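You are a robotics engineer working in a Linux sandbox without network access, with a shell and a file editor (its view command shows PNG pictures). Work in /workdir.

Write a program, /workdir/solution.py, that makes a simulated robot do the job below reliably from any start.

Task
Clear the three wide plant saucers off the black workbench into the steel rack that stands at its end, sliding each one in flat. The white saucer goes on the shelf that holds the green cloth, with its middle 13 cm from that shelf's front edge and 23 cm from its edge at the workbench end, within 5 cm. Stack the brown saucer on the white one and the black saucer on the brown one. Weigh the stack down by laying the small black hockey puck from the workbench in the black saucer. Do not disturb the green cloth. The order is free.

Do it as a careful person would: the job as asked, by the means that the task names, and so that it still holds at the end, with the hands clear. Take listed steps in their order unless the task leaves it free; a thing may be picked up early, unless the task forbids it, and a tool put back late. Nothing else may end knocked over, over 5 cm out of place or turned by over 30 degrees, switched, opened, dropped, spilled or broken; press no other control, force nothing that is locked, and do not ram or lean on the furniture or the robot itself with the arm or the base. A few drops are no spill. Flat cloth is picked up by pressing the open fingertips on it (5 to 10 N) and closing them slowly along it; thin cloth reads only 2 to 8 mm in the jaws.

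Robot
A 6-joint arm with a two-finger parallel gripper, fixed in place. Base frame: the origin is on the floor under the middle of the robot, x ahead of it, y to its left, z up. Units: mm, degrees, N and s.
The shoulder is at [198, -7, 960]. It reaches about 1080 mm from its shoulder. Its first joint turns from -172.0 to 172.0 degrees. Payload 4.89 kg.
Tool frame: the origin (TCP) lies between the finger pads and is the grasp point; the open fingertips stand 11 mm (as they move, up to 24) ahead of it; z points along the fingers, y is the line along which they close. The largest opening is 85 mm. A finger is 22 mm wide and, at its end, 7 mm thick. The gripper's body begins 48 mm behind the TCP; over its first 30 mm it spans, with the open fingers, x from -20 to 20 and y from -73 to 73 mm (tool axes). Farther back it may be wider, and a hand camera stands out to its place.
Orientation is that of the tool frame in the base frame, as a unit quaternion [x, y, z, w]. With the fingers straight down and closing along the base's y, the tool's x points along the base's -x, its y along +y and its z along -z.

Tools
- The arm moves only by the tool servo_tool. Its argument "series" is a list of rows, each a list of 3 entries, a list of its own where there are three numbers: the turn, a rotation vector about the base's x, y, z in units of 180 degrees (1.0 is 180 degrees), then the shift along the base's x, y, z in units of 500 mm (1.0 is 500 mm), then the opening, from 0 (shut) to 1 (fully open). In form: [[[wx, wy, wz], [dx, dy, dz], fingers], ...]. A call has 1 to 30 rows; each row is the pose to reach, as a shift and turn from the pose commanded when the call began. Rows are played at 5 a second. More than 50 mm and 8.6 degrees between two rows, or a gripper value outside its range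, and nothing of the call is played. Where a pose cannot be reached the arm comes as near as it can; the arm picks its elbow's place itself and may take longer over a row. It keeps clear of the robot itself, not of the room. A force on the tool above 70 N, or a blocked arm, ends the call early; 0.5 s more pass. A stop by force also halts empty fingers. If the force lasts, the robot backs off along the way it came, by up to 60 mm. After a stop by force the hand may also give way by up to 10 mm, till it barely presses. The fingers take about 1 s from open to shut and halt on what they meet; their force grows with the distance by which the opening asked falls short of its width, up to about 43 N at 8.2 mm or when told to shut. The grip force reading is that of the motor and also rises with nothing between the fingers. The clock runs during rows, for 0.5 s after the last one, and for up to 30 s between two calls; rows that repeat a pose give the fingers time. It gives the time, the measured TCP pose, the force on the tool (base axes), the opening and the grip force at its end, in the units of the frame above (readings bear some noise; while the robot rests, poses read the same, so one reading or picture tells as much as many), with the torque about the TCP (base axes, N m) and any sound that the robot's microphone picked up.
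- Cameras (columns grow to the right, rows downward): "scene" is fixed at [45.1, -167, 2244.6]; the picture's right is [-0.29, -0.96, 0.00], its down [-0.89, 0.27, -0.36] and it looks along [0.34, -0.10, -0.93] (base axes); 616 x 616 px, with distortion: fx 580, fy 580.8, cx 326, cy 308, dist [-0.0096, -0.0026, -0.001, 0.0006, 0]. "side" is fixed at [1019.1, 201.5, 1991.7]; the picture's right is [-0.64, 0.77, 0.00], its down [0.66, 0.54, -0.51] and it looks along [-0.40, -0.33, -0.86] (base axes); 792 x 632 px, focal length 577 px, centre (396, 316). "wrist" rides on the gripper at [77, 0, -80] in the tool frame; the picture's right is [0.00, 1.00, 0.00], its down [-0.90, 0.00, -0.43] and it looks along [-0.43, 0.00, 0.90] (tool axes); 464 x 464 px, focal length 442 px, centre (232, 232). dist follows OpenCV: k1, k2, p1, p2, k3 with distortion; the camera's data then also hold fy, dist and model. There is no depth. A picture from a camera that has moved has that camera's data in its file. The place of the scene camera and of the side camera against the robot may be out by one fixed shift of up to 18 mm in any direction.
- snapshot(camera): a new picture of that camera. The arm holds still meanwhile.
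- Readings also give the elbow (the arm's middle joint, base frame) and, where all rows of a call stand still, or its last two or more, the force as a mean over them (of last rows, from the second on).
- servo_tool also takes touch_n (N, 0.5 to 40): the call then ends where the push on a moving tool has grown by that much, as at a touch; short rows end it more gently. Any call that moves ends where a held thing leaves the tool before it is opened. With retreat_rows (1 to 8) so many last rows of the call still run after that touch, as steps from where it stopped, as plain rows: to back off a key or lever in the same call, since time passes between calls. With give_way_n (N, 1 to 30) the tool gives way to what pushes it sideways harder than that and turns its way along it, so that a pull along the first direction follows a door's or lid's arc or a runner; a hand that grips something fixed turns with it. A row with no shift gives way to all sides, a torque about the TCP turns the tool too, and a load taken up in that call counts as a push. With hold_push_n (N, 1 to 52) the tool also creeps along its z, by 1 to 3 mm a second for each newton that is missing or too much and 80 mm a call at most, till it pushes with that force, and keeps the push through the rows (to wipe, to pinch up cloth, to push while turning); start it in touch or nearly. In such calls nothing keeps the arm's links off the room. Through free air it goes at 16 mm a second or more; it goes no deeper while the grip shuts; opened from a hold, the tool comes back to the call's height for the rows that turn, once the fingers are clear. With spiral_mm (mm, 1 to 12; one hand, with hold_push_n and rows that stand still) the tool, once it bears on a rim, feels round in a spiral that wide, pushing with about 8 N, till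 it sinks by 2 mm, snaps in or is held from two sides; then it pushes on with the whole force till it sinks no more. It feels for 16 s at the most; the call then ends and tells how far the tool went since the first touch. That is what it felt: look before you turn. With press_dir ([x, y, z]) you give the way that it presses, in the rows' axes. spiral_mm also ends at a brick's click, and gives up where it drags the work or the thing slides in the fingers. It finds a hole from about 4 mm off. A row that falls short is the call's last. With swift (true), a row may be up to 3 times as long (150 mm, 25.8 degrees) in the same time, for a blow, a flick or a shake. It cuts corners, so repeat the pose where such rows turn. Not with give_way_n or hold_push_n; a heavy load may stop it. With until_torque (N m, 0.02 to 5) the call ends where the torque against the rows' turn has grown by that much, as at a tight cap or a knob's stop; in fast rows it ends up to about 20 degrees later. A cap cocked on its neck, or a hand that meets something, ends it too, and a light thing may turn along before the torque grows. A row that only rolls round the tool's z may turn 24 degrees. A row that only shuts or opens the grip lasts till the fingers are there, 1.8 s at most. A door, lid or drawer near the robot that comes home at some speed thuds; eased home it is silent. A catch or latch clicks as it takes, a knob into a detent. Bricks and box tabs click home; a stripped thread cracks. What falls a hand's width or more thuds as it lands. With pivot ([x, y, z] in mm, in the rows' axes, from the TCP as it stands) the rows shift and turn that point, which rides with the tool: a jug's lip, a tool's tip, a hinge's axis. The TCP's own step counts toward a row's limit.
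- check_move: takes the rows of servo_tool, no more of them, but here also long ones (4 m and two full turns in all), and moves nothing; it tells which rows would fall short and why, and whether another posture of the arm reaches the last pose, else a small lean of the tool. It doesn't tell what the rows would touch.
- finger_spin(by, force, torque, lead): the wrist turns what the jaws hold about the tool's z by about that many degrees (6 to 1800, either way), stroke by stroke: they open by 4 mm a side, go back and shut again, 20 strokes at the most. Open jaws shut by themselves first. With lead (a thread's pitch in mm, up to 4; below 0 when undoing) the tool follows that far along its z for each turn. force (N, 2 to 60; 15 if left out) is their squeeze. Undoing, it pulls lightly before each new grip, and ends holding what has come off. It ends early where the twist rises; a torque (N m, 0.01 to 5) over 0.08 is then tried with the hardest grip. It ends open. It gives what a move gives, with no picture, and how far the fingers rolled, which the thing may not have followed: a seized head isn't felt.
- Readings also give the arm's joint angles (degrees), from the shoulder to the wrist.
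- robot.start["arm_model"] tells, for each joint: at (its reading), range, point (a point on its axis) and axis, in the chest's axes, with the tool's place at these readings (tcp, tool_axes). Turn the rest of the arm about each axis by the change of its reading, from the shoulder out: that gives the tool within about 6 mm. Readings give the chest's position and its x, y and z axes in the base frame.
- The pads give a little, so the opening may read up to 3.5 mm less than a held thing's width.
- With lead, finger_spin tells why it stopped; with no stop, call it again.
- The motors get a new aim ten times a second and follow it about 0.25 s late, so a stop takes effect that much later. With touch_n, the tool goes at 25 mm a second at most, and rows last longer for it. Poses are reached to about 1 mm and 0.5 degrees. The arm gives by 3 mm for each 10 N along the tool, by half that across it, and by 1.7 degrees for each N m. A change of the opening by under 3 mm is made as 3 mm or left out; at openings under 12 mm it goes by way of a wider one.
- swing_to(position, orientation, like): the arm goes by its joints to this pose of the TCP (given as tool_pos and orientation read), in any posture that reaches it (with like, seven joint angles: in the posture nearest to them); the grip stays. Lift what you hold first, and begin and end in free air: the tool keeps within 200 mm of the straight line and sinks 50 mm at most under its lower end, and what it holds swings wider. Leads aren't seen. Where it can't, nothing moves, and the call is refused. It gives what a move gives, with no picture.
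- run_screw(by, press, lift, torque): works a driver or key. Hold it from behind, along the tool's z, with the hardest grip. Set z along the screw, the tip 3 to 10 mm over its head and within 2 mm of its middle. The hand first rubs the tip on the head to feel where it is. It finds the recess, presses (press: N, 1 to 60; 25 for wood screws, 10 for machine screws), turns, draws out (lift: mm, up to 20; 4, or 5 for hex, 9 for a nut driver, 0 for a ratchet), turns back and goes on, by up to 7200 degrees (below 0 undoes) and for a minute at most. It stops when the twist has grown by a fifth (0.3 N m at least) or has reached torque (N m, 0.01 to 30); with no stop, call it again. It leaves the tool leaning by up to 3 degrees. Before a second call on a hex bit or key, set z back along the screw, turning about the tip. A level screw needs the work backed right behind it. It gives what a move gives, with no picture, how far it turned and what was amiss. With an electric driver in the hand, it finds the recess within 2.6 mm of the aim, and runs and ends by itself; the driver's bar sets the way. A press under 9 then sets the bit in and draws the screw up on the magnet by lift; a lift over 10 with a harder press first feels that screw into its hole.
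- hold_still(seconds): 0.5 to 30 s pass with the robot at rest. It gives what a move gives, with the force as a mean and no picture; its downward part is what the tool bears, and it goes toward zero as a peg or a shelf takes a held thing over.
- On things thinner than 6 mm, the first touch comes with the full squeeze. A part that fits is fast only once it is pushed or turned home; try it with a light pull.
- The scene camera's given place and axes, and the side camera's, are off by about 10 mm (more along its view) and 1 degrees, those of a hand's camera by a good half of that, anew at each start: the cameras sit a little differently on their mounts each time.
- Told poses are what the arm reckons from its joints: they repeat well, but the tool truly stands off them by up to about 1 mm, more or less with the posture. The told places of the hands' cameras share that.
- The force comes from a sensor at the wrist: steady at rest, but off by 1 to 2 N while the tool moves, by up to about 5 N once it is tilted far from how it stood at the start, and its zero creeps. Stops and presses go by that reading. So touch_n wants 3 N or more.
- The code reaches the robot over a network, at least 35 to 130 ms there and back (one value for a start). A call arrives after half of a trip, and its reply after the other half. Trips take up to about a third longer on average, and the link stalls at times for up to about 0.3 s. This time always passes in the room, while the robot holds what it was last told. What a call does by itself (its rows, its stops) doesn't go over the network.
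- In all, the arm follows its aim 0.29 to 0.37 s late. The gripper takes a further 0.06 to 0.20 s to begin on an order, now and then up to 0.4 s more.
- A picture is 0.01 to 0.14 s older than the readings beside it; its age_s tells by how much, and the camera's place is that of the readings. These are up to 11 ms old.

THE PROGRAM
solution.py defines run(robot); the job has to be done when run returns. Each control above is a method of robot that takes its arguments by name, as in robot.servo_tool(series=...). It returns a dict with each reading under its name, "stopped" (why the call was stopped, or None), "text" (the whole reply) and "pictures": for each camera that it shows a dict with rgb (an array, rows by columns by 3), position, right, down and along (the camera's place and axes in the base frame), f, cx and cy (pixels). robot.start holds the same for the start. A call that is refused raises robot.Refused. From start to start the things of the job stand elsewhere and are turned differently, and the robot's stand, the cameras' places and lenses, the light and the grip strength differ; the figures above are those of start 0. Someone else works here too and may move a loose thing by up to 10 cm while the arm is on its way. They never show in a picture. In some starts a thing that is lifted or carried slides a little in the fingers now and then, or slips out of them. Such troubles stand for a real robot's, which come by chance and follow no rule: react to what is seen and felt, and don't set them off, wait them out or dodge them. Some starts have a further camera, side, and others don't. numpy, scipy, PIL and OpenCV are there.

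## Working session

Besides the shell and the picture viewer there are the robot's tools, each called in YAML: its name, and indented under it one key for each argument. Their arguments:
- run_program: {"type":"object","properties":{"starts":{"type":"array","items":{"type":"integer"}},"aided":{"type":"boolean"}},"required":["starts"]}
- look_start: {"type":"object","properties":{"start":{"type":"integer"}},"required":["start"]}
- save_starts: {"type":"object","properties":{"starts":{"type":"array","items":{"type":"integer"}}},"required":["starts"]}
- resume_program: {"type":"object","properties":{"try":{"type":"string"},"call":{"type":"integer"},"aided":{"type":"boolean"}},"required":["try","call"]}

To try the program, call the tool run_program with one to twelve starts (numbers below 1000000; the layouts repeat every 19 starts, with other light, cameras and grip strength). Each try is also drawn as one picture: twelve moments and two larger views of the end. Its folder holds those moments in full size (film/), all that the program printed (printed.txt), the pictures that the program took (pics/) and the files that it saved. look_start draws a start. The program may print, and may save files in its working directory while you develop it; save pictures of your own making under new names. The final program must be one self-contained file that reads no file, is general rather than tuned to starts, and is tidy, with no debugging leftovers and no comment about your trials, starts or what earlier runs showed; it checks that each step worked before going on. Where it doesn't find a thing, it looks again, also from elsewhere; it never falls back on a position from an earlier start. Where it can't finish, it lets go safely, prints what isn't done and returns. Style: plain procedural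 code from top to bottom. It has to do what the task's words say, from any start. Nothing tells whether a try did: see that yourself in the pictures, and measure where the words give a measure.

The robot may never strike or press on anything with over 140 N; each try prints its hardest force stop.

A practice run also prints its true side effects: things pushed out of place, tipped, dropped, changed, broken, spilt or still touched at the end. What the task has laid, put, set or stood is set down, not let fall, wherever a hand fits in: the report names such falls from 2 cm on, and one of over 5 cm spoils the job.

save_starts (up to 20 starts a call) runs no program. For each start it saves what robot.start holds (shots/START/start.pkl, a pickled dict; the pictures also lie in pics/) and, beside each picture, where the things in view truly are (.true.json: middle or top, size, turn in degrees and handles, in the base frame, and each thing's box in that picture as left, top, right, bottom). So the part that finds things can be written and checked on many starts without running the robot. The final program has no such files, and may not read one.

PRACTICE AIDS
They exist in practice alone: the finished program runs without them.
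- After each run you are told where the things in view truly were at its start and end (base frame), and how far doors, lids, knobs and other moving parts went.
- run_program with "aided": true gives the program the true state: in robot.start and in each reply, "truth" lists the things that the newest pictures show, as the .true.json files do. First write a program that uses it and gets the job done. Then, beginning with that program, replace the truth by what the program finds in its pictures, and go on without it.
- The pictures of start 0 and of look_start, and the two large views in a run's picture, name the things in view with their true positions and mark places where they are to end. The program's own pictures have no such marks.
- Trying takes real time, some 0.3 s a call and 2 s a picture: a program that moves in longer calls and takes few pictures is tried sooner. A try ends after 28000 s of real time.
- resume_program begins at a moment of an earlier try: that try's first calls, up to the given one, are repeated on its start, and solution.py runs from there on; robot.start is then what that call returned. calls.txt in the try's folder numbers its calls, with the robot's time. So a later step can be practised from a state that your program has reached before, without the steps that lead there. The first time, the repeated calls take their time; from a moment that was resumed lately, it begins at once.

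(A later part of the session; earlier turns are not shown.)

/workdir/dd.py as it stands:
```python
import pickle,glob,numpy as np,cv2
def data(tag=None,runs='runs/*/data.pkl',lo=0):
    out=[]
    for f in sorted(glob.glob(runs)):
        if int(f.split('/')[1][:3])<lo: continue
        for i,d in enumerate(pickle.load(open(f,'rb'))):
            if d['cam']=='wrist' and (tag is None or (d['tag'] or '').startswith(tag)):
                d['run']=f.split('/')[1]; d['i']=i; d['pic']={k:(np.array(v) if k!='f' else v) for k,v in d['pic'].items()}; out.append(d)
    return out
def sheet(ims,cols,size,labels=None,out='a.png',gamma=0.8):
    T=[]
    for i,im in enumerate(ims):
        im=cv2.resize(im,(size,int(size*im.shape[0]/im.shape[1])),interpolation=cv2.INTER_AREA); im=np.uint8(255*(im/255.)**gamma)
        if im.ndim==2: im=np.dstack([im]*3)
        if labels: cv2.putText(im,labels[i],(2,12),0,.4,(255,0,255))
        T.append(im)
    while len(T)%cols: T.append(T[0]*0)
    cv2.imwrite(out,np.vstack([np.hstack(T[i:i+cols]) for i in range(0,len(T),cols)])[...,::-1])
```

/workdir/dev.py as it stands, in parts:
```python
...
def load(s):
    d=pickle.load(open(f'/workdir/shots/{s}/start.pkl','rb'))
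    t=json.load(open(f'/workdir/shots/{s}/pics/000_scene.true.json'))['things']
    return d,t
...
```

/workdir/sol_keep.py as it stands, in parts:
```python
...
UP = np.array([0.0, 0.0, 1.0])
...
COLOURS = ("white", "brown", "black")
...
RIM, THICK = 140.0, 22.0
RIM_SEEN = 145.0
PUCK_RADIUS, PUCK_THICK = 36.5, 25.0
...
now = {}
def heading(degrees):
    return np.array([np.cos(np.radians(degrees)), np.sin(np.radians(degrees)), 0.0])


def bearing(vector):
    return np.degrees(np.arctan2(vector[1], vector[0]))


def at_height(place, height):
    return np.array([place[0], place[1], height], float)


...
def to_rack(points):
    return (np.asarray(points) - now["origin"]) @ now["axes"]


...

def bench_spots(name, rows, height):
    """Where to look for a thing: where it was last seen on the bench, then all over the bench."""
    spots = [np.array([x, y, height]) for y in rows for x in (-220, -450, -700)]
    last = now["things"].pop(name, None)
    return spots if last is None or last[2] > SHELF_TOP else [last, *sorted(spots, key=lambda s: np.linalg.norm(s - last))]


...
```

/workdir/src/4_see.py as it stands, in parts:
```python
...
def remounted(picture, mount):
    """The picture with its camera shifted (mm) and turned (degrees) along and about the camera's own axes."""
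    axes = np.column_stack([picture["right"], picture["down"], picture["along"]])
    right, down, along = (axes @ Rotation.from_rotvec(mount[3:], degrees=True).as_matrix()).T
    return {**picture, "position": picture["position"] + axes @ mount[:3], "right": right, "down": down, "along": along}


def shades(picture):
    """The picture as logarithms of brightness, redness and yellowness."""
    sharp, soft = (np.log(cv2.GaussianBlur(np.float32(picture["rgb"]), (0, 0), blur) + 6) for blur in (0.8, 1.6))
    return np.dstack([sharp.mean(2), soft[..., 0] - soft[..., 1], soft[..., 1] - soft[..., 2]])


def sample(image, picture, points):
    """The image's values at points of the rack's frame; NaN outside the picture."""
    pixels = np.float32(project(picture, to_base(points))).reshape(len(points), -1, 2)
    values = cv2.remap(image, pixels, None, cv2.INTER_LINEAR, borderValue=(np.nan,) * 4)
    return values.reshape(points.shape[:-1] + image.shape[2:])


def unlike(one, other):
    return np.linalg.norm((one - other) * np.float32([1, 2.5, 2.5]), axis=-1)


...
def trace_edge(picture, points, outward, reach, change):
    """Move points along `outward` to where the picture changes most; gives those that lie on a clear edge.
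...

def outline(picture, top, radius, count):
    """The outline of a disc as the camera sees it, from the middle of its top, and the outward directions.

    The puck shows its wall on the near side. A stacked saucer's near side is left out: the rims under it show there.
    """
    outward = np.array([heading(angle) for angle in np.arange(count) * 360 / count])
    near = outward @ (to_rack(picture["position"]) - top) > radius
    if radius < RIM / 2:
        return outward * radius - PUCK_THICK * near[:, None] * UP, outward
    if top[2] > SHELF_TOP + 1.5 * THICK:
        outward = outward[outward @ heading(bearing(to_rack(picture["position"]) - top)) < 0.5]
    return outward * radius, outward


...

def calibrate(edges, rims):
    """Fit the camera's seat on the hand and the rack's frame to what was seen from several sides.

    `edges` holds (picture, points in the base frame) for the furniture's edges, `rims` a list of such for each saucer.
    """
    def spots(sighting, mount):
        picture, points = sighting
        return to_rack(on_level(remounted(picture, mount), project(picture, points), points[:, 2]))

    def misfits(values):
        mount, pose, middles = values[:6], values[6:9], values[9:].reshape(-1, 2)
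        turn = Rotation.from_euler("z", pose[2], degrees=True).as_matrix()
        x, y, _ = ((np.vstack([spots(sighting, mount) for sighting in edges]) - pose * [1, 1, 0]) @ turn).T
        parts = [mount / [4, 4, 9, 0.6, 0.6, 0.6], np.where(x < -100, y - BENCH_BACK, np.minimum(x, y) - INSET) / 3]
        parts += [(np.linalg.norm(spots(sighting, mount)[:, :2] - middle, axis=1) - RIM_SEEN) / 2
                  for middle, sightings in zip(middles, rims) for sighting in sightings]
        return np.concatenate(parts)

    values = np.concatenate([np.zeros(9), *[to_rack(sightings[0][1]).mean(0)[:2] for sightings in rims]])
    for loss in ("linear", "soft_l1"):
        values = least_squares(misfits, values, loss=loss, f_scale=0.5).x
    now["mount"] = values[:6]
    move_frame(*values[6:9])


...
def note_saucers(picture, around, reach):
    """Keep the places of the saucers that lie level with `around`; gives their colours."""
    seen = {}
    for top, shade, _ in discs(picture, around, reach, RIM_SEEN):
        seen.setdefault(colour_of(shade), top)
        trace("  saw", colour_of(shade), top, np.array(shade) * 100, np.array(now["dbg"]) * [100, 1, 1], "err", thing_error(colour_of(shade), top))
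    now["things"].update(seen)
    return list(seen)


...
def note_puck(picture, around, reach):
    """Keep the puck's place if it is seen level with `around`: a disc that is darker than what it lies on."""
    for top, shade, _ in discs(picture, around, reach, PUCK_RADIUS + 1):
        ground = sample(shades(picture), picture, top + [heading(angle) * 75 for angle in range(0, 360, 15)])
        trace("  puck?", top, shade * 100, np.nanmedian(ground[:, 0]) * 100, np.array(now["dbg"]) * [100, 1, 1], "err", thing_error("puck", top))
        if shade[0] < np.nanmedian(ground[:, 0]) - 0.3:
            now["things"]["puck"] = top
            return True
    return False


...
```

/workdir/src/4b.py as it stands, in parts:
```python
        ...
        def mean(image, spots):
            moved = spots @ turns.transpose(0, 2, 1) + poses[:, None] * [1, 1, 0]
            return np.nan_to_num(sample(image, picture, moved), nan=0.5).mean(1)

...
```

```bash
cd /workdir; python3 sm.py 12
```

```text
== 020_start40 L2 drag 2 pinched 3 low 4 push 4 grip 1 frame [21.6  2.5] [-2.   1.6 -1.1 -0.5] | 406s RESULT []  {white: [230,134,1002],brown: [229,132,1024],black: [228,128,1046],puck: [230,129,1072]} cpu 22.7
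     50 132s #moved white [ 212. 63.6 1002. ] -> [ 228.3 128. 1002. ] tilt 0 hand [ 187.8 -33.4 1005.3]
     115 300s lifted 22.1 -35.4
== 020_start42 L4 drag 2 pinched 3 low 4 push 3 grip 1 frame [31.1 12.8] [-1.4  0.5 -0.3 -2.4] | 396s RESULT []  {white: [230,132,1002],brown: [231,130,1024],black: [230,129,1046],puck: [230,131,1072]} cpu 21.7
== 020_start43 L5 drag 2 pinched 3 low 4 push 3 grip 1 frame [18.6  0.8] [-2.6  0.  -1.6 -2.6] | 384s RESULT []  {white: [229,133,1002],brown: [229,133,1024],black: [228,131,1046],puck: [230,132,1072]} cpu 19.4
== 020_start44 L6 drag 3 pinched 3 low 4 push 3 grip 1 frame [27.9  9.3] [-1.5 -1.7 -1.  -3. ] | 412s RESULT []  {white: [235,130,1002],brown: [234,131,1024],black: [233,132,1046],puck: [234,132,1072]} cpu 23.0
     51 136s #moved white [ 208.5 58.7 1002. ] -> [ 233.9 128. 1002. ] tilt 0 hand [ 183.2 -20.5 1013.3]
== 020_start45 L7 drag 3 pinched 3 low 4 push 3 grip 1 frame [20.7  2.8] [1.4 0.8 1.5 0.6] | 425s RESULT ['the puck']  {white: [226,127,1002],brown: [226,122,1024],black: [228,117,1046],puck: [229,117,1072]} cpu 28.0
     33 88s lifted 22.1 -36.9
     49 134s #moved white [ 213.4 52.3 1002. ] -> [ 225.4 126.6 1002. ] tilt 0 hand [ 196.2 -30.6 1012.5]
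     160 413s puck? [ 132.8 58.4 1071. ] [349. 7. -0.5] 450.33035 [68. 62. 37.8] err [-97.6 -59.8 -0.5]
     162 417s puck? [-358.5 243.4 905. ] [410.4 -8.4 -18.3] 403.47958 [63.6 67. 39.5] err [-588.9 125.3 -166.5]
     162 417s puck? [-197.1 247.3 905. ] [490.3 -6.2 -13.4] 380.89642 [52.6 56. 36.6] err [-427.5 129.1 -166.5]
     162 417s puck? [-203.2 334. 905. ] [444.8 -6.4 -14.5] 407.03802 [49.6 59. 36.2] err [-433.6 215.9 -166.5]
     162 417s puck? [-85.1 247.3 905. ] [468.6 -6.5 -13.8] 396.87555 [45.2 57. 36.8] err [-315.5 129.1 -166.5]
     162 417s puck? [-194.7 227.8 905. ] [490.6 -6. -13.5] 430.45978 [43. 56. 38.7] err [-425.1 109.6 -166.5]
     162 417s puck? [-199.4 283.8 905. ] [468.4 -6.1 -13.8] 376.09253 [41.3 58. 35.5] err [-429.8 165.6 -166.5]
     162 417s puck? [-96.3 333.6 905. ] [439.3 -6.3 -14.1] 454.50967 [38.3 58. 36.8] err [-326.7 215.4 -166.5]
     162 417s puck? [-88.9 159.1 905. ] [443.5 -8.7 -22. ] 400.43503 [37.3 56. 36.5] err [-319.3 40.9 -166.5]
     162 417s puck? [-94.7 302. 905. ] [465.2 -6.2 -14.2] 415.52386 [36.2 53. 35.5] err [-325.1 183.8 -166.5]
     162 417s puck? [-200.2 164.8 905. ] [464.3 -7.9 -17.4] 422.67484 [36.2 58. 37.9] err [-430.6 46.6 -166.5]
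     162 417s puck? [-202.7 371.8 905. ] [349.2 -7.9 -19.5] 450.46692 [35.8 56. 36. ] err [-433.1 253.6 -166.5]
     164 420s puck? [-83.6 283.8 905. ] [463. -6.6 -14.5] 426.3983 [56.6 56. 39.2] err [-314. 165.6 -166.5]
     164 420s puck? [-193. 284. 905.] [475.6 -6.3 -13.7] 399.4249 [54.5 59. 39.4] err [-423.4 165.9 -166.5]
     164 420s puck? [-97.2 369.7 905. ] [362.5 -6.6 -17.4] 469.4219 [48.3 57. 36.8] err [-327.6 251.5 -166.5]
     166 423s puck? [-18.5 209.4 905. ] [342.2 35.2 50.3] 377.6864 [54.5 63. 35.5] err [-248.9 91.2 -166.5]
     168 425s puck? [ -7.7 171.8 905. ] [338.9 33.9 49.4] 434.45026 [50.6 72. 37.8] err [-238.1 53.6 -166.5]
== 020_start46 L8 drag 3 pinched 3 low 4 push 3 grip 1 frame [19.6  1.5] [-2.   1.3 -1.6  0.2] | 412s RESULT []  {white: [233,133,1002],brown: [233,132,1024],black: [231,127,1046],puck: [233,128,1072]} cpu 24.8
     50 135s #moved white [ 212.7 64.3 1002. ] -> [ 233.2 130.1 1002. ] tilt 0 hand [ 184.2 -32.4 1005.8]
== 020_start47 L9 drag 3 pinched 3 low 4 push 3 grip 1 frame [28.2  7.7] [-1.   0.1 -1.1  0.3] | 410s RESULT []  {white: [232,129,1002],brown: [231,128,1024],black: [228,125,1046],puck: [229,127,1072]} cpu 23.5
     50 137s #moved white [ 207.1 60.1 1002. ] -> [ 231.8 127.3 1002. ] tilt 0 hand [ 178.5 -20.1 1012.9]
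== 020_start48 L10 drag 3 pinched 4 low 4 push 4 grip 1 frame [26.8  8.9] [-2.8 -0.6 -1.7 -3.4] | 462s RESULT []  {white: [228,133,1002],brown: [231,131,1024],black: [230,133,1046],puck: [231,135,1072]} cpu 24.4
     72 188s #moved brown [-445. -45. 902.] -> [-396. -10. 902.] tilt 0 hand [-444.8 -217.9 891. ]
     74 194s #moved brown [-396. -10. 902.] -> [-396. -9. 910.] tilt 4 hand [-445.2 -162.6 893.4]
     75 197s #moved brown [-396. -9. 910.] -> [-396. -10. 902.] tilt 0 hand [-445.2 -162.5 893.6]
     113 297s #touch 12 [ 180.1 -60.5 1027.2] [1.3 2.7 1.4] [-66.2 10.6 0. 109.3 6.3 -41.3 71.7]
== 020_start49 L11 drag 3 pinched 7 low 8 push 3 grip 1 frame [33.4 16.4] [1.9 1.2 1.6 2. ] | 611s RESULT []  {white: [227,128,1002],brown: [233,123,1024],black: [231,119,1046],puck: [226,120,1072]} cpu 40.5
     34 89s lifted 22.0 65.5
     51 135s lifted 22.0 60.4
     68 181s lifted 22.0 60.1
     85 227s lifted 22.0 51.2
     102 274s lifted 22.0 48.4
     105 286s #tilt white 20 at [ -65.2 -168.3 1060. ] rel [ 1.8 -0.2 121.8] w 22.0
     107 291s #tilt white 0 at [ 166.8 -200.8 1153. ] rel [ 1.9 -1.1 122. ] w 22.0
     122 332s #moved white [ 213.4 50.9 1002. ] -> [ 226.2 125.9 1002. ] tilt 0 hand [ 195.3 -31.5 1013.3]
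     148 401s #tilt brown 21 at [ -66.6 -168.3 1059. ] rel [ -0.6 -0.8 121. ] w 22.0
     150 407s #tilt brown 0 at [ 226.2 -171.1 1124. ] rel [ 0.3 -0.2 122. ] w 22.0
     190 514s #tilt black 21 at [ -63.8 -169.7 1060. ] rel [ 1.6 0.1 121. ] w 22.0
     192 519s #tilt black 0 at [ 233.9 -183.2 1158. ] rel [ 1.6 -0.8 121.2] w 22.0
== 020_start50 L12 drag 3 pinched 3 low 4 push 3 grip 1 frame [30.7 14.5] [1.5 1.7 1.9 0.6] | 412s RESULT []  {white: [225,125,1002],brown: [225,121,1024],black: [228,117,1046],puck: [228,117,1072]} cpu 22.9
     47 131s #moved white [ 214.1 51.6 1002. ] -> [ 225.4 125.1 1002. ] tilt 0 hand [ 197.9 -32.8 1012.1]
== 020_start51 L13 drag 4 pinched 4 low 4 push 4 grip 1 frame [36.5 19.3] [ 0.6 -3.1  0.6 -2.9] | 505s RESULT []  {white: [229,136,1002],brown: [241,178,1024],black: [231,141,1046],puck: [232,149,1072]} cpu 25.0
     71 186s #moved brown [-445. -46. 902.] -> [-430. 14. 902.] tilt 0 hand [-447.5 -218. 891.3]
     141 379s #in hand black [ 2.7 2.2 118. ] -> [ -1.7 1.3 119.8] at [ 211. 91. 1085.] tilt 0 w 22.0 None
     149 396s saw black [ 219.6 108.1 1046. ] [278.5 26.3 22.9] [ 99.1 37. 145.4] err [ 8. 20.2 0. ]
     153 410s #moved brown [ 229. 137. 1024.] -> [ 241. 177. 1024.] tilt 0 hand [ 187. -20.9 1048.4]
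     167 444s saw black [ 232.9 148.1 1046. ] [273.8 25. 20.3] [100. 50. 145.] err [ 1.2 10.2 0. ]
     172 458s #touch 6 [-328.5 288.5 900.6] [ 0.4 -1.5 -0.8] [ 8.9 53.2 0. 57.1 -3.4 -116.6 11.2]
     187 496s lowered puck [-0.5 0.5 2.6] 68.0
== 020_start52 L14 drag 3 pinched 3 low 4 push 3 grip 1 frame [26.9  9.3] [0.7 0.7 0.9 0.1] | 398s RESULT []  {white: [231,131,1002],brown: [230,127,1024],black: [228,124,1046],puck: [226,127,1072]} cpu 21.9
     49 131s #moved white [ 212. 63.6 1002. ] -> [ 229.7 128. 1002. ] tilt 0 hand [ 184.5 -33.2 1005.4]
```

```bash
cd /workdir && cat > t25.py <<'EOF'
from dd import *
A=[d for d in data('rack black','runs/020_start45/data.pkl')]; B=[d for d in data('rack black','runs/020_start51/data.pkl')]
print(len(A),len(B))
sheet([d['pic']['rgb'] for d in A[-2:]+B[:4]],3,464,[d['run']+' %d'%d['i'] for d in A[-2:]+B[:4]],gamma=0.6)
EOF
python3 t25.py; grep -hE "^[0-9]+ [0-9]+s (lifted|pinch )" runs/018_start*/log.txt runs/020_start*/log.txt | grep -B1 lifted | grep -v '^--' | paste - - | sed -E 's/.*pinch (\w+).*\]\), \(([0-9.]{1,5})[0-9]*\), \(([0-9.]{1,5})[0-9]*\)\).*lifted [0-9.]+ (.*)/\1:\2:\3=\4/' | tr '\n' ' '; sed -n '/^14[0-9] /,/^16[0-9] /p' runs/020_start51/log.txt | cut -c1-160
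```

```text
5 5
white:63.0:63.0=2.0 brown:90.0:90.0=-17.0 black:93.0:106.7=2.6 white:69.0:69.0=9.4 brown:90.0:90.0=15.4 black:96.00:96.00=-0.1 white:59.99:59.99=31.5 brown:90.0:90.0=-22.0 white:63.0:63.0=7.8 brown:90.0:90.0=11.3 black:96.00:96.00=-18.3 white:59.99:59.99=-4.4 brown:90.0:90.0=-0.0 black:90.0:90.0=-35.4 white:63.0:63.0=8.2 brown:90.0:90.0=8.6 black:90.0:103.7=25.2 white:69.0:69.0=-4.1 brown:90.0:90.0=-10.2 black:90.0:103.7=3.3 white:63.0:63.0=4.1 brown:90.0:90.0=21.0 black:99.0:99.0=7.6 white:48.00:48.00=-36.9 brown:87.0:87.0=-4.7 black:96.00:96.00=9.4 white:54.0:54.0=23.2 brown:87.0:87.0=10.8 black:90.0:90.0=-21.0 white:63.0:63.0=9.1 brown:90.0:90.0=-17.1 black:99.0:99.0=15.5 white:63.0:63.0=0.5 brown:90.0:90.0=-4.9 black:90.0:103.7=-9.2 white:72.0:85.75=65.5 white:72.0:85.75=60.4 white:72.0:85.75=60.1 white:72.0:85.75=51.2 white:72.0:85.75=48.4 brown:102.0:102.0=4.3 black:108.0:108.0=-9.4 white:51.0:51.0=-3.5 brown:87.0:87.0=3.9 black:96.00:96.00=-17.6 white:63.0:63.0=-9.4 brown:90.0:90.0=9.5 black:96.00:96.00=-15.2 white:59.99:59.99=14.4 brown:90.0:90.0=0.9 black:93.0:93.0=-9.7 141 379s   #in hand black servo_tool [  2.7   2.2 118. ] -> [ -1.7   1.3 119.8] at [ 211.   91. 1085.] tilt 0 w 22.0 None
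143 383s lowered black [0.2 0.2 0.9] 22.0
149 396s   saw black [ 219.6  108.1 1046. ] [278.5  26.3  22.9] [ 99.1  37.  145.4] err [ 8.  20.2  0. ]
149 396s push black [ 219.6  108.1 1046. ] [ 227.   136.8 1046. ] [ 0.2  0.9 -0.3]
152 407s   #moved black servo_tool [ 211.   91. 1046.] -> [ 210.   91. 1061.] tilt 10 hand [ 175.9  -61.2 1050.4]
153 410s   #moved brown servo_tool [ 229.  137. 1024.] -> [ 241.  177. 1024.] tilt 0 hand [ 187.   -20.9 1048.4]
153 410s   #moved black servo_tool [ 210.   91. 1061.] -> [ 220.  130. 1067.] tilt 13 hand [ 187.   -20.9 1048.4]
154 411s   #moved black servo_tool [ 220.  130. 1067.] -> [ 215.  114. 1058.] tilt 9 hand [ 181.7  -39.7 1048.1]
155 412s   #moved black servo_tool [ 215.  114. 1058.] -> [ 215.  115. 1046.] tilt 0 hand [ 181.6  -39.8 1093.4]
158 420s   saw black [ 215.1  116.1 1046. ] [278.1  25.2  20.4] [ 96.3  67.  144.6] err [-0.5  4.2  0. ]
158 420s push black [ 215.1  116.1 1046. ] [ 227.   136.8 1046. ] [ 0.5  0.8 -0.3]
162 433s   #moved black servo_tool [ 215.  115. 1046.] -> [ 231.  141. 1046.] tilt 0 hand [ 144.9   -4.2 1048.6]
```

View /workdir/a.png

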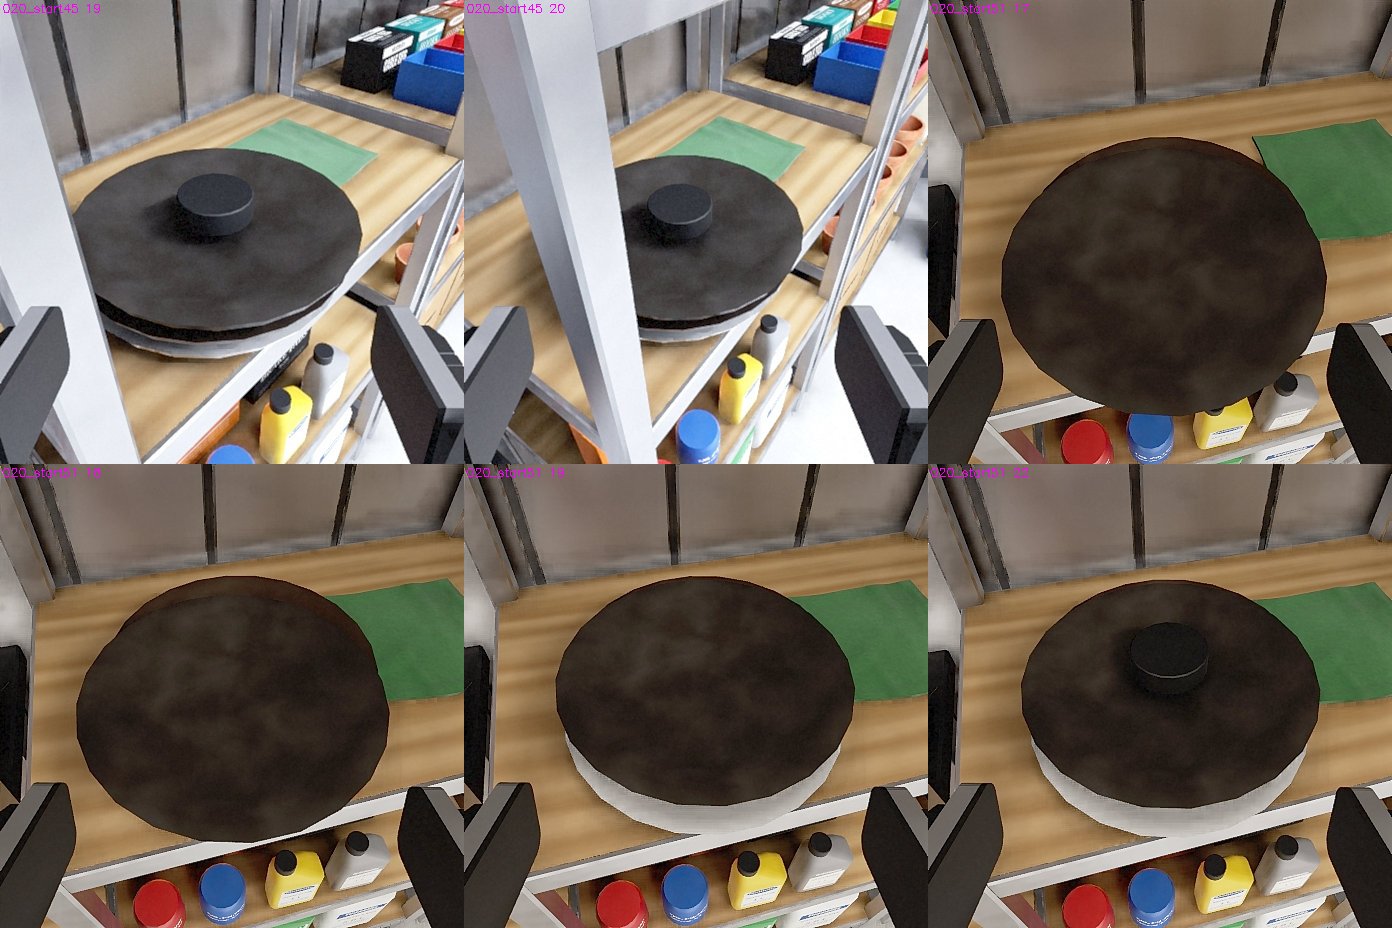

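```bash
cd /workdir && cp src/4_see.py src/4_see.v1 && python3 - <<'EOF'
def sub(f,a,b,n=1):
    p=f'/workdir/src/{f}.py'; s=open(p).read(); assert s.count(a)>=1,(f,a); open(p,'w').write(s.replace(a,b) if n==0 else s.replace(a,b,n))
s=open('/workdir/src/4_see.py').read()
i=s.index('def outline('); j=s.index('def calibrate(')
s=s[:i]+'''def ring(count):
    return np.array([heading(angle) for angle in np.arange(count) * 360 / count])


def grid_around(place, reach):
    steps = np.arange(-reach, reach + 1, 4.0)
    return place + np.array(list(itertools.product(steps, steps, [0])))


def outline(picture, top, radius, count):
    """The outline of a disc as seen, from the middle of its top, and the outward directions; the puck shows its wall."""
    outward = ring(count)
    wall = (outward @ (to_rack(picture["position"]) - top) > radius) & (radius < RIM / 2)
    return outward * radius - PUCK_THICK * wall[:, None] * UP, outward


def in_line(picture, points, tops, margin):
    """Which points lie, as the camera sees it, within `margin` of one of the saucers at `tops` or inside it."""
    eye, inside = to_rack(picture["position"]), np.zeros(points.shape[:-1], bool)
    for top in tops:
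        spots = eye + (points - eye) * (top[2] - eye[2]) / (points[..., 2:] - eye[2])
        inside |= np.linalg.norm(spots - top, axis=-1) < RIM_SEEN + margin
    return inside


def discs(picture, around, reach, radius, slack=2, under=()):
    """The evenly coloured discs whose tops lie level with `around` and within `reach` of it, the clearest first.

    Gives for each the middle of its top, its shade and the points seen on its outline.
    Edges count less where they may belong to one of the saucers `under` the disc.
    """
    image, band, tops = shades(picture), 3 + radius / 30, grid_around(around, reach)
    rim, outward = outline(picture, around, radius, 48)
    shade = np.median(np.nan_to_num(sample(image, picture, tops[:, None] + ring(12) * radius * 0.6)), 1)
    inner, outer = (unlike(sample(image, picture, tops[:, None] + rim + outward * d), shade[:, None]) for d in (-band, band))
    scores = np.nan_to_num(np.clip((outer - inner) / (0.25 + inner), -0.3, 1))
    scores = np.mean(scores * (1 - 0.5 * in_line(picture, tops[:, None] + rim, under, band)), 1)
    sizes = [-np.inf, -np.inf, radius - slack], [np.inf, np.inf, radius + slack]
    while scores.max() > 0.3:
        best = scores.argmax()
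        circle = np.append(tops[best, :2], radius)
        for search in (2 * band, 4):
            top = at_height(circle, around[2])
            rim, outward = outline(picture, top, circle[2], 120)
            found = trace_edge(picture, top + rim, outward, search,
                               lambda inner, outer: unlike(outer, shade[best]) - unlike(inner, shade[best]))
            weights = 1 - 0.9 * in_line(picture, found, under, 4)
            circle = least_squares(lambda circle: (np.linalg.norm(found[:, :2] - circle[:2], axis=1) - circle[2]) * weights,
                                   circle, loss="cauchy", bounds=sizes).x
        found = found[np.abs(np.linalg.norm(found[:, :2] - circle[:2], axis=1) - circle[2]) < 2.5]
        now["dbg"] = scores[best], len(found), circle[2]
        if len(found) > (0.35 if radius > RIM / 2 else 0.65) * len(rim):
            yield at_height(circle, around[2]), shade[best], found
        scores[np.linalg.norm(tops - tops[best], axis=1) < radius / 2] = 0


'''+s[j:]
open('/workdir/src/4_see.py','w').write(s)
sub('4_see','''    seen = {}
    for top, shade, _ in discs(picture, around, reach, RIM_SEEN):''','''    seen = {}
    under = [top for top in now["things"].values() if abs(around[2] - THICK - top[2]) < 1]
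    for top, shade, _ in discs(picture, around, reach, RIM_SEEN, under=under):''')
sub('4_see','top + [heading(angle) * 75 for angle in range(0, 360, 15)]','top + ring(24) * 75')
EOF
cat > tb.py <<'EOF'
import sys,time,itertools,pickle
for f in ('1_head','2_arm','3_move','4_see','5_job'): exec(open(f'/workdir/src/{f}.py').read())
from dd import *
np.set_printoptions(precision=1,suppress=True,linewidth=200)
def trace(*a): pass
def thing_error(*a): return 0
M=pickle.load(open('mounts.pkl','rb'))
def pics(lo=8,tag=None):
    """calibrated wrist pictures in the true frame"""
    for d in data(tag,lo=lo):
        m=d.get('mount',M.get(d['run']))
        if m is None or not np.any(m) or not d['truth'] or not d['tag']: continue
        now.update(axes=d['axes'],origin=d['origin'],things={},held=None,tint=d.get('tint',0.24))
        yield d,remounted(d['pic'],m)
EOF
cat > t26.py <<'EOF'
exec(open('tb.py').read())
E={}; rng=np.random.default_rng(0)
for d,p in pics(tag='rack'):
    name=d['tag'].split()[1]; c=d['truth'][name]; lv=COLOURS.index(name)
    if abs(c[2]-1002-22*lv)>2: continue
    under=[d['truth'][COLOURS[lv-1]]+[*rng.normal(0,2,2),0]] if lv else []
    r=None
    for top,shade,pts in discs(p,c+[33,-41,0],150,RIM_SEEN,under=under): r=top-c; break
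    if r is None or np.abs(r).max()>6: print('   BAD',d['run'],name,d['i'],r,np.array(now['dbg'])*[100,1,1],c,under)
    E.setdefault(name,[]).append([*(r[:2] if r is not None else [np.nan]*2),*now['dbg']])
for k,v in sorted(E.items()):
    v=np.array(v); ok=np.isfinite(v[:,0]); v=v[ok]; print(k,ok.sum(),'/',len(ok),*( [np.percentile(v[:,i]*(100 if i==2 else 1),[0,50,100]) for i in range(5)] if len(v) else []))
EOF
time python3 t26.py
```

```text
Traceback (most recent call last):
  File "/workdir/t26.py", line 4, in <module>
    name=d['tag'].split()[1]; c=d['truth'][name]; lv=COLOURS.index(name)
         ~~~~~~~~~~~~~~~~^^^
IndexError: list index out of range

real	0m0.637s
user	0m0.468s
sys	0m0.266s
```

```bash
cd /workdir && sed -i "s/tag='rack')/tag='rack ')/" t26.py && time python3 t26.py
```

```text
   BAD 008_start33 black 19 [-6.8 -1.1  0. ] [ 51.  46. 147.] [ 233.9  135.  1046. ] [array([ 230.9,  132. , 1024. ])]
   BAD 009_start33 black 15 [-7.5 -4.9  0. ] [ 51.9  48.  147. ] [ 225.4  129.4 1046. ] [array([ 229.1,  132.6, 1024. ])]
   BAD 009_start33 black 18 [-6.7 -1.2  0. ] [ 49.7  49.  147. ] [ 225.4  129.4 1046. ] [array([ 229.8,  131.3, 1024. ])]
   BAD 011_start21 black 18 [-6.9 -4.8  0. ] [ 45.8  63.  147. ] [ 226.2  134.3 1046. ] [array([ 230.3,  129.9, 1024. ])]
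   BAD 011_start21 black 22 [-7.7 -2.3  0. ] [ 49.8  61.  147. ] [ 226.9  133.6 1046. ] [array([ 229.1,  135.7, 1024. ])]
   BAD 011_start26 brown 13 [-6.6 -0.1  0. ] [ 50.6  50.  147. ] [ 229.7  130.8 1024. ] [array([ 227.1,  132.1, 1002. ])]
   BAD 011_start26 black 21 None [ 42.3  33.  146.8] [ 228.3  130.8 1046. ] [array([ 229.1,  135.4, 1024. ])]
   BAD 020_start49 black 20 [-6.6 -3.   0. ] [ 77.   90.  143.6] [ 231.1  119.5 1046. ] [array([ 233.6,  122.9, 1024. ])]
   BAD 020_start49 black 22 [-7.2 -3.8  0. ] [ 77.4  80.  144. ] [ 231.1  119.5 1046. ] [array([ 235.4,  121.2, 1024. ])]
   BAD 020_start49 black 23 [-7.4 -3.6  0. ] [ 77.1  85.  143.9] [ 231.1  119.5 1046. ] [array([ 234.8,  124.7, 1024. ])]
black 91 / 92 [-7.7 -0.6  3.8] [-4.9 -0.2  3.7] [45.8 77.1 85.4] [ 46.  89. 111.] [143.  143.5 147. ]
brown 55 / 55 [-6.6  0.1  4.1] [-2.5  0.3  3.7] [47.6 76.9 89.9] [ 50. 114. 120.] [143.  144.2 147. ]
white 58 / 58 [-2.3  0.7  4.8] [-1.4  0.8  4.2] [67.8 94.8 99.3] [ 69. 109. 117.] [145.7 146.4 147. ]
real	0m16.318s
user	0m15.037s
sys	0m2.022s
```

```bash
cd /workdir && python3 - <<'EOF'
def sub(f,a,b,n=1):
    p=f'/workdir/src/{f}.py'; s=open(p).read(); assert s.count(a)>=1,(f,a); open(p,'w').write(s.replace(a,b) if n==0 else s.replace(a,b,n))
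sub('4_see','''def bench_spots(''','''def note_covered(picture, name, covers):
    """Check a covered saucer by what shows of its rim, and keep its new place if it has plainly moved."""
    image, outward, known = shades(picture), ring(72), now["things"][name]
    tops = grid_around(known, 112)
    rims = tops[:, None] + outward * RIM_SEEN
    step = sample(image, picture, rims + outward * 6) - sample(image, picture, rims - outward * 4)
    # The white saucer is less yellow than the board, the brown one darker than what lies under it.
    edges = np.nan_to_num(np.clip(step[..., 2] * 6 if name == "white" else step[..., 0] * 3, 0, 1) - 0.4)
    scores = np.sum(edges * ~in_line(picture, rims, covers, 5), 1)
    now["dbg"] = scores.max(), scores[np.linalg.norm(tops - known, axis=1) < 12].max(), tops[scores.argmax()]
    if scores.max() > scores[np.linalg.norm(tops - known, axis=1) < 12].max() + 4:
        now["things"][name] = tops[scores.argmax()]


def bench_spots(''')
EOF
cat > t27.py <<'EOF'
exec(open('tb.py').read())
E={}; rng=np.random.default_rng(0)
for d,p in pics(tag='rack '):
    name=d['tag'].split()[1]; c=d['truth'][name]; lv=COLOURS.index(name)
    if abs(c[2]-1002-22*lv)>2: continue
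    for k in range(lv):
        n=COLOURS[k]; t=d['truth'][n]; cov=[d['truth'][x]+[*rng.normal(0,2,2),0] for x in COLOURS[k+1:lv+1]]
        short='short' if c[1]<105 else 'seated'
        now['things'][n]=t+[*rng.normal(0,3,2),0]; note_covered(p,n,cov); a=now['dbg']
        if a[0]>a[1]+2.5: print('  FALSE',d['run'],d['i'],n,name,np.array(a[:2]),a[2]-t)
        now['things'][n]=t+heading(rng.uniform(0,360))*60; note_covered(p,n,cov); b=now['dbg']
        E.setdefault((n,name,short),[]).append([a[0]-a[1],a[1],b[0]-b[1],np.linalg.norm(b[2]-t),np.linalg.norm(now['things'][n]-t)])
for k,v in sorted(E.items()):
    v=np.array(v); print(k,len(v),'false margin',np.percentile(v[:,0],[50,100]),'score',np.percentile(v[:,1],[0,50,100]),'true margin',np.percentile(v[:,2],[0,10,50]),'err',np.percentile(v[:,3],[50,90,100]),'fixed',(v[:,4]<20).mean().round(2))
EOF
time python3 t27.py
```

```text
  FALSE 008_start27 10 white brown [4.7 0. ] [-34.6 -32.1   0. ]
  FALSE 008_start27 13 white black [4.8 0.8] [-33.3 -27.5   0. ]
  FALSE 008_start27 13 brown black [10.2  0. ] [31.2 -7.2  0. ]
  FALSE 008_start27 14 white black [6.  3.2] [-13.   14.1   0. ]
  FALSE 008_start33 10 white brown [4.2 0. ] [-101.3  -58.2    0. ]
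  FALSE 008_start33 13 white black [6.1 3.4] [-97.4 -51.8   0. ]
  FALSE 008_start33 14 white black [7.6 4.5] [-99.7 -53.8   0. ]
  FALSE 009_start27 14 brown black [8.5 2. ] [-112.5  -63.1    0. ]
  FALSE 009_start33 11 white brown [ 4.7 -0.2] [-93.3 -54.4   0. ]
  FALSE 009_start33 14 white black [4.8 0. ] [-91.8 -53.8   0. ]
  FALSE 009_start33 14 brown black [7.8 0.8] [ -1.8 -64.8   0. ]
  FALSE 011_start19 15 white black [5. 0.] [-97.4 -53.5   0. ]
  FALSE 011_start19 15 brown black [4.9 1.6] [ -4.3 -69.    0. ]
  FALSE 011_start21 17 brown black [11.4  1. ] [ 15.9 -52.4   0. ]
  FALSE 011_start24 15 white black [4.1 0. ] [ 11.4 -44.1   0. ]
  FALSE 011_start26 16 white black [5.2 2.1] [-40.6 -45.7   0. ]
  FALSE 011_start26 16 brown black [9.6 5.6] [-55.3 -10.9   0. ]
  FALSE 011_start26 17 brown black [11.7  8.9] [-11.5   8.2   0. ]
  FALSE 011_start26 21 brown black [10.6  7.1] [-11.8   7.2   0. ]
  FALSE 011_start35 15 white black [5.2 0. ] [  3.8 -37.6   0. ]
  FALSE 016_start30 15 white black [3.7 0. ] [-86.1 -79.5   0. ]
  FALSE 018_start38 15 white black [2.6 0. ] [ 9.9 37.1  0. ]
  FALSE 018_start41 16 brown black [7.4 3.3] [-5.1 28.1  0. ]
  FALSE 018_start41 19 brown black [6.  3.2] [-15.7  -5.6   0. ]
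  FALSE 020_start40 19 brown black [12.6  9.2] [-17.9  23.7   0. ]
  FALSE 020_start42 14 white black [2.8 0. ] [ 7.6 31.   0. ]
  FALSE 020_start42 15 brown black [8.4 5.1] [11.7 29.5  0. ]
  FALSE 020_start43 15 brown black [8.4 5.4] [12.3 29.8  0. ]
  FALSE 020_start45 15 white black [4.6 0. ] [ -1.6 -52.    0. ]
  FALSE 020_start45 20 brown black [8.4 5.6] [-41.4   7.2   0. ]
  FALSE 020_start46 19 brown black [6.3 3. ] [-16.1 -24.2   0. ]
  FALSE 020_start47 16 brown black [5.8 2.4] [ -5.7 -13.5   0. ]
  FALSE 020_start47 19 brown black [6.7 1.6] [22.9 16.2  0. ]
  FALSE 020_start49 19 white black [ 4.6 -0.8] [-85.9 -69.2   0. ]
  FALSE 020_start50 15 white black [4.7 0. ] [ -1.1 -51.8   0. ]
  FALSE 020_start51 14 white brown [8.5 6. ] [ 5.2 38.4  0. ]
  FALSE 020_start51 17 white black [6.7 0. ] [ 5.6 38.1  0. ]
  FALSE 020_start51 18 white black [6.6 0. ] [-27.8  17.9   0. ]
  FALSE 020_start52 15 white black [2.8 0. ] [ -7.7 -64.1   0. ]
  FALSE 020_start52 16 brown black [8.8 3. ] [-23.4  -0.1   0. ]
  FALSE 020_start52 18 brown black [8.9 4.7] [-28.5   3.9   0. ]
('brown', 'black', 'seated') 69 false margin [ 0.  10.2] score [ 0.   9.2 20.4] true margin [ 2.3  5.7 11.1] err [ 10.1  43.2 150.1] fixed 0.68
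('brown', 'black', 'short') 23 false margin [ 0.  10.4] score [ 0.8 17.4 19. ] true margin [10.1 11.7 19.6] err [  5.   76.2 128.5] fixed 0.78
('white', 'black', 'seated') 69 false margin [0.  6.6] score [0.  5.5 9. ] true margin [ 2.9  4.7 10. ] err [  9.4  57.4 112.2] fixed 0.72
('white', 'black', 'short') 23 false margin [2.8 6.7] score [-0.8  0.   4.7] true margin [1.1 1.3 7. ] err [ 36.1  73.8 151.4] fixed 0.04
('white', 'brown', 'seated') 30 false margin [0.  4.7] score [ 0.   5.  12.3] true margin [ 3.   6.8 12.8] err [ 6.  35.3 63.4] fixed 0.8
('white', 'brown', 'short') 25 false margin [0. 5.] score [-0.2 18.  20.4] true margin [ 3.3  5.7 21.6] err [  8.1  17.  106.6] fixed 0.88
real	0m21.871s
user	0m17.208s
sys	0m6.178s
```

```bash
cd /workdir && for f in runs/00[6-9]*/log.txt runs/01*/log.txt; do awk -v f=$f '/#moved/ && prev !~ /drag touch|push/ {print f": "prev" >>> "$0} !/#/{prev=$0}' $f; done | sed -E 's/ +/ /g' | cut -c6-230 | head -20
```

```text
006_start3/log.txt: 182 307s puck landing 33.6 >>> 189 320s #moved black swing_to [ 230. 138. 1046.] -> [ 218. 140. 1046.] tilt 0 hand [ 228.9 137.3 1092.4]
006_start3/log.txt: 190 321s puck landed [-2.6 0.3 28.6] 69.2 >>> 191 323s #moved black servo_tool [ 216. 141. 1046.] -> [ 218. 138. 1046.] tilt 0 hand [ 229.9 137.9 1092.2]
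006_start3/log.txt: 190 321s puck landed [-2.6 0.3 28.6] 69.2 >>> 191 323s #moved puck servo_tool [ 228. 135. 1097.5] -> [ 241. 108. 1071.5] tilt 0 hand [ 229.9 137.9 1092.2]
008_start27/log.txt: 141 233s landed [0.3 0.3 2. ] 22.2 >>> 142 235s #moved black servo_tool [ 226.2 107.5 1050. ] -> [ 226.9 108.2 1046. ] tilt 0 hand [ 146.7 -13.7 1039.1]
011_start19/log.txt: 161 397s puck landed [ 0.7 0.1 14.7] 67.5 >>> 162 399s #moved puck servo_tool [ 231.1 133.6 1079.5] -> [ 231.1 133.6 1071.5] tilt 0 hand [ 231.1 133.1 1079.9]
011_start21/log.txt: 62 152s pinch brown [-445.6 -45.3 902. ] (([-445.6, -45.3, 902. ]), (90.0), (90.0)) >>> 65 163s #moved brown servo_tool [-445.6 -45.3 902. ] -> [-389. -7.1 902. ] tilt 0 hand [-445.9 -220.6 890.8]
011_start21/log.txt: 62 152s pinch brown [-445.6 -45.3 902. ] (([-445.6, -45.3, 902. ]), (90.0), (90.0)) >>> 67 169s #moved brown servo_tool [-389. -7.1 902. ] -> [-389. -4.3 902. ] tilt 0 hand [-445.8 -166. 891.3]
011_start26/log.txt: 160 400s puck approach [-0.2 0.4 -0.6] 85.0 >>> 161 403s #moved puck servo_tool [-339.5 247.5 905.5] -> [-339.5 250.3 905.5] tilt 0 hand [-339.7 247.5 900.4]
016_start30/log.txt: 153 388s puck landed [-0.1 -0.4 10.8] 66.7 >>> 154 390s #moved puck servo_tool [ 221.9 123. 1074.5] -> [ 221.2 122.3 1071.5] tilt 0 hand [ 221.8 124.1 1076.3]
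018_start38/log.txt: 135 346s puck? [-322.4 246.4 905. ] [297. -0.5 -2.9] 393.52292 [78.7 98. 37.8] err [-2.6 1.3 -0.5] >>> 138 356s #moved puck servo_tool [-319. 248.2 905.5] -> [-321.9 249.6 905.5] tilt 0 hand [-321.8 249.8
018_start38/log.txt: 161 411s puck? [-325.8 253. 905. ] [278.8 -2. -1.9] 387.61935 [83.7 99. 38.9] err [-1.1 3. -0.5] >>> 164 420s #moved puck servo_tool [-324. 253.1 905.5] -> [-325.4 256. 905.5] tilt 0 hand [-324.8 256.2 90
```

```bash
cd /workdir && python3 - <<'EOF'
s=open('/workdir/src/4_see.py').read()
i=s.index('def note_covered('); j=s.index('def bench_spots(')
open('/workdir/src/covered.txt','w').write(s[i:j])
s=s[:i]+s[j:]
s+='''

def note_puck_on(picture, saucer):
    """Keep the puck's place if it is seen in the black saucer, where only its dark wall stands out for sure."""
    brightness, feet = shades(picture)[..., 0], grid_around(saucer, 92)
    feet = feet[np.linalg.norm(feet - saucer, axis=1) < 96]
    near = bearing(to_rack(picture["position"]) - saucer)
    arc = np.array([heading(near + angle) for angle in range(-60, 61, 12)])
    wall, lid, ground = (sample(brightness, picture, feet[:, None] + part)
                         for part in (arc * PUCK_RADIUS + UP * 12, arc * 28 + UP * PUCK_THICK, arc * 52))
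    scores = np.nan_to_num(np.median(lid - wall, 1) + np.median(ground - wall, 1))
    now["dbg"] = scores.max(), feet[scores.argmax()]
    if scores.max() > 0.5:
        now["things"]["puck"] = feet[scores.argmax()] + UP * PUCK_THICK
    return scores.max() > 0.5
'''
open('/workdir/src/4_see.py','w').write(s)
EOF
cat > t28.py <<'EOF'
exec(open('tb.py').read())
P=[];N=[]
for d,p in pics(tag='rack black'):
    c=d['truth']['black']; k=d['truth']['puck']
    if abs(c[2]-1046)>2: continue
    note_puck_on(p,c); s,f=now['dbg']
    if k[2]>1060: P.append((s,np.linalg.norm((f-k)[:2])))
    else: N.append(s)
P=np.array(P); np.set_printoptions(precision=2)
print(np.sort(P[:,0])); print(np.sort(P[:,1]).round()); print(np.sort(N)[::-1][:20],len(N))
EOF
time python3 t28.py
```

```text
[0.94 1.02 1.15 1.18 1.22 1.24 1.32 1.37 1.38 1.4  1.4  1.41 1.41 1.43 1.45 1.46 1.48 1.48 1.5  1.51 1.54 1.57 1.58 1.59 1.59 1.61 1.65 1.69 1.7  1.7  1.7  1.78 1.83 1.84 1.87 1.96]
[  6.   9.   9.  10.  10.  10.  10.  10.  10.  10.  10.  10.  10.  10.  11.  11.  11.  11.  11.  11.  11.  11.  11.  11.  11.  13.  15.  15.  15.  15.  20.  20.  21.  24. 103. 103.]
[1.54 1.43 1.06 0.94 0.87 0.79 0.76 0.71 0.69 0.68 0.68 0.65 0.64 0.63 0.62 0.61 0.61 0.61 0.61 0.6 ] 56
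real	0m1.280s
user	0m1.213s
sys	0m0.220s
```

```bash
cd /workdir && cat > t28.py <<'EOF'
exec(open('tb.py').read())
D=[(d,p) for d,p in pics(tag='rack black') if abs(d['truth']['black'][2]-1046)<2]
np.set_printoptions(precision=2)
for gr,wz,lr,span,comb in itertools.product((55,65),(8,12),(28,),(60,),('min','sum')):
  P=[];N=[]
  for d,picture in D:
    now.update(axes=d['axes'],origin=d['origin'])
    saucer=d['truth']['black']+[3,-3,0]; k=d['truth']['puck']
    brightness, feet = shades(picture)[..., 0], grid_around(saucer, 68)
    feet = feet[np.linalg.norm(feet - saucer, axis=1) < 70]
    near = bearing(to_rack(picture["position"]) - saucer)
    arc = np.array([heading(near + angle) for angle in range(-span, span+1, 12)])
    wall, lid, ground = (sample(brightness, picture, feet[:, None] + part) for part in (arc * PUCK_RADIUS + UP * wz, arc * lr + UP * PUCK_THICK, arc * gr))
    a,b=np.median(lid - wall, 1), np.median(ground - wall, 1)
    scores=np.nan_to_num(np.minimum(a,b) if comb=='min' else (a+b)/2)
    s,f=scores.max(),feet[scores.argmax()]
    if k[2]>1060: P.append((s,np.linalg.norm((f-k)[:2])))
    else: N.append(s)
  P=np.array(P); print(gr,wz,lr,span,comb,np.sort(P[:,0])[:4],np.sort(P[:,1]).round()[[0,18,-2,-1]],np.sort(N)[::-1][:4])
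EOF
time python3 t28.py
```

```text
55 8 28 60 min [0.48 0.49 0.49 0.52] [ 6. 10. 14. 14.] [0.31 0.27 0.26 0.26]
55 8 28 60 sum [0.59 0.62 0.62 0.65] [ 6. 10. 14. 14.] [0.32 0.32 0.32 0.32]
55 12 28 60 min [0.44 0.47 0.49 0.51] [ 6. 11. 18. 18.] [0.29 0.25 0.25 0.24]
55 12 28 60 sum [0.54 0.56 0.57 0.59] [ 6. 10. 23. 23.] [0.3  0.29 0.29 0.28]
65 8 28 60 min [0.53 0.54 0.55 0.56] [ 6. 10. 14. 14.] [0.32 0.3  0.3  0.28]
65 8 28 60 sum [0.6  0.64 0.65 0.66] [ 6. 10. 14. 14.] [0.33 0.32 0.31 0.31]
65 12 28 60 min [0.52 0.53 0.54 0.54] [ 5. 11. 18. 18.] [0.32 0.3  0.27 0.27]
65 12 28 60 sum [0.58 0.58 0.6  0.62] [ 6. 10. 18. 23.] [0.34 0.32 0.31 0.31]
real	0m5.488s
user	0m5.583s
sys	0m0.064s
```

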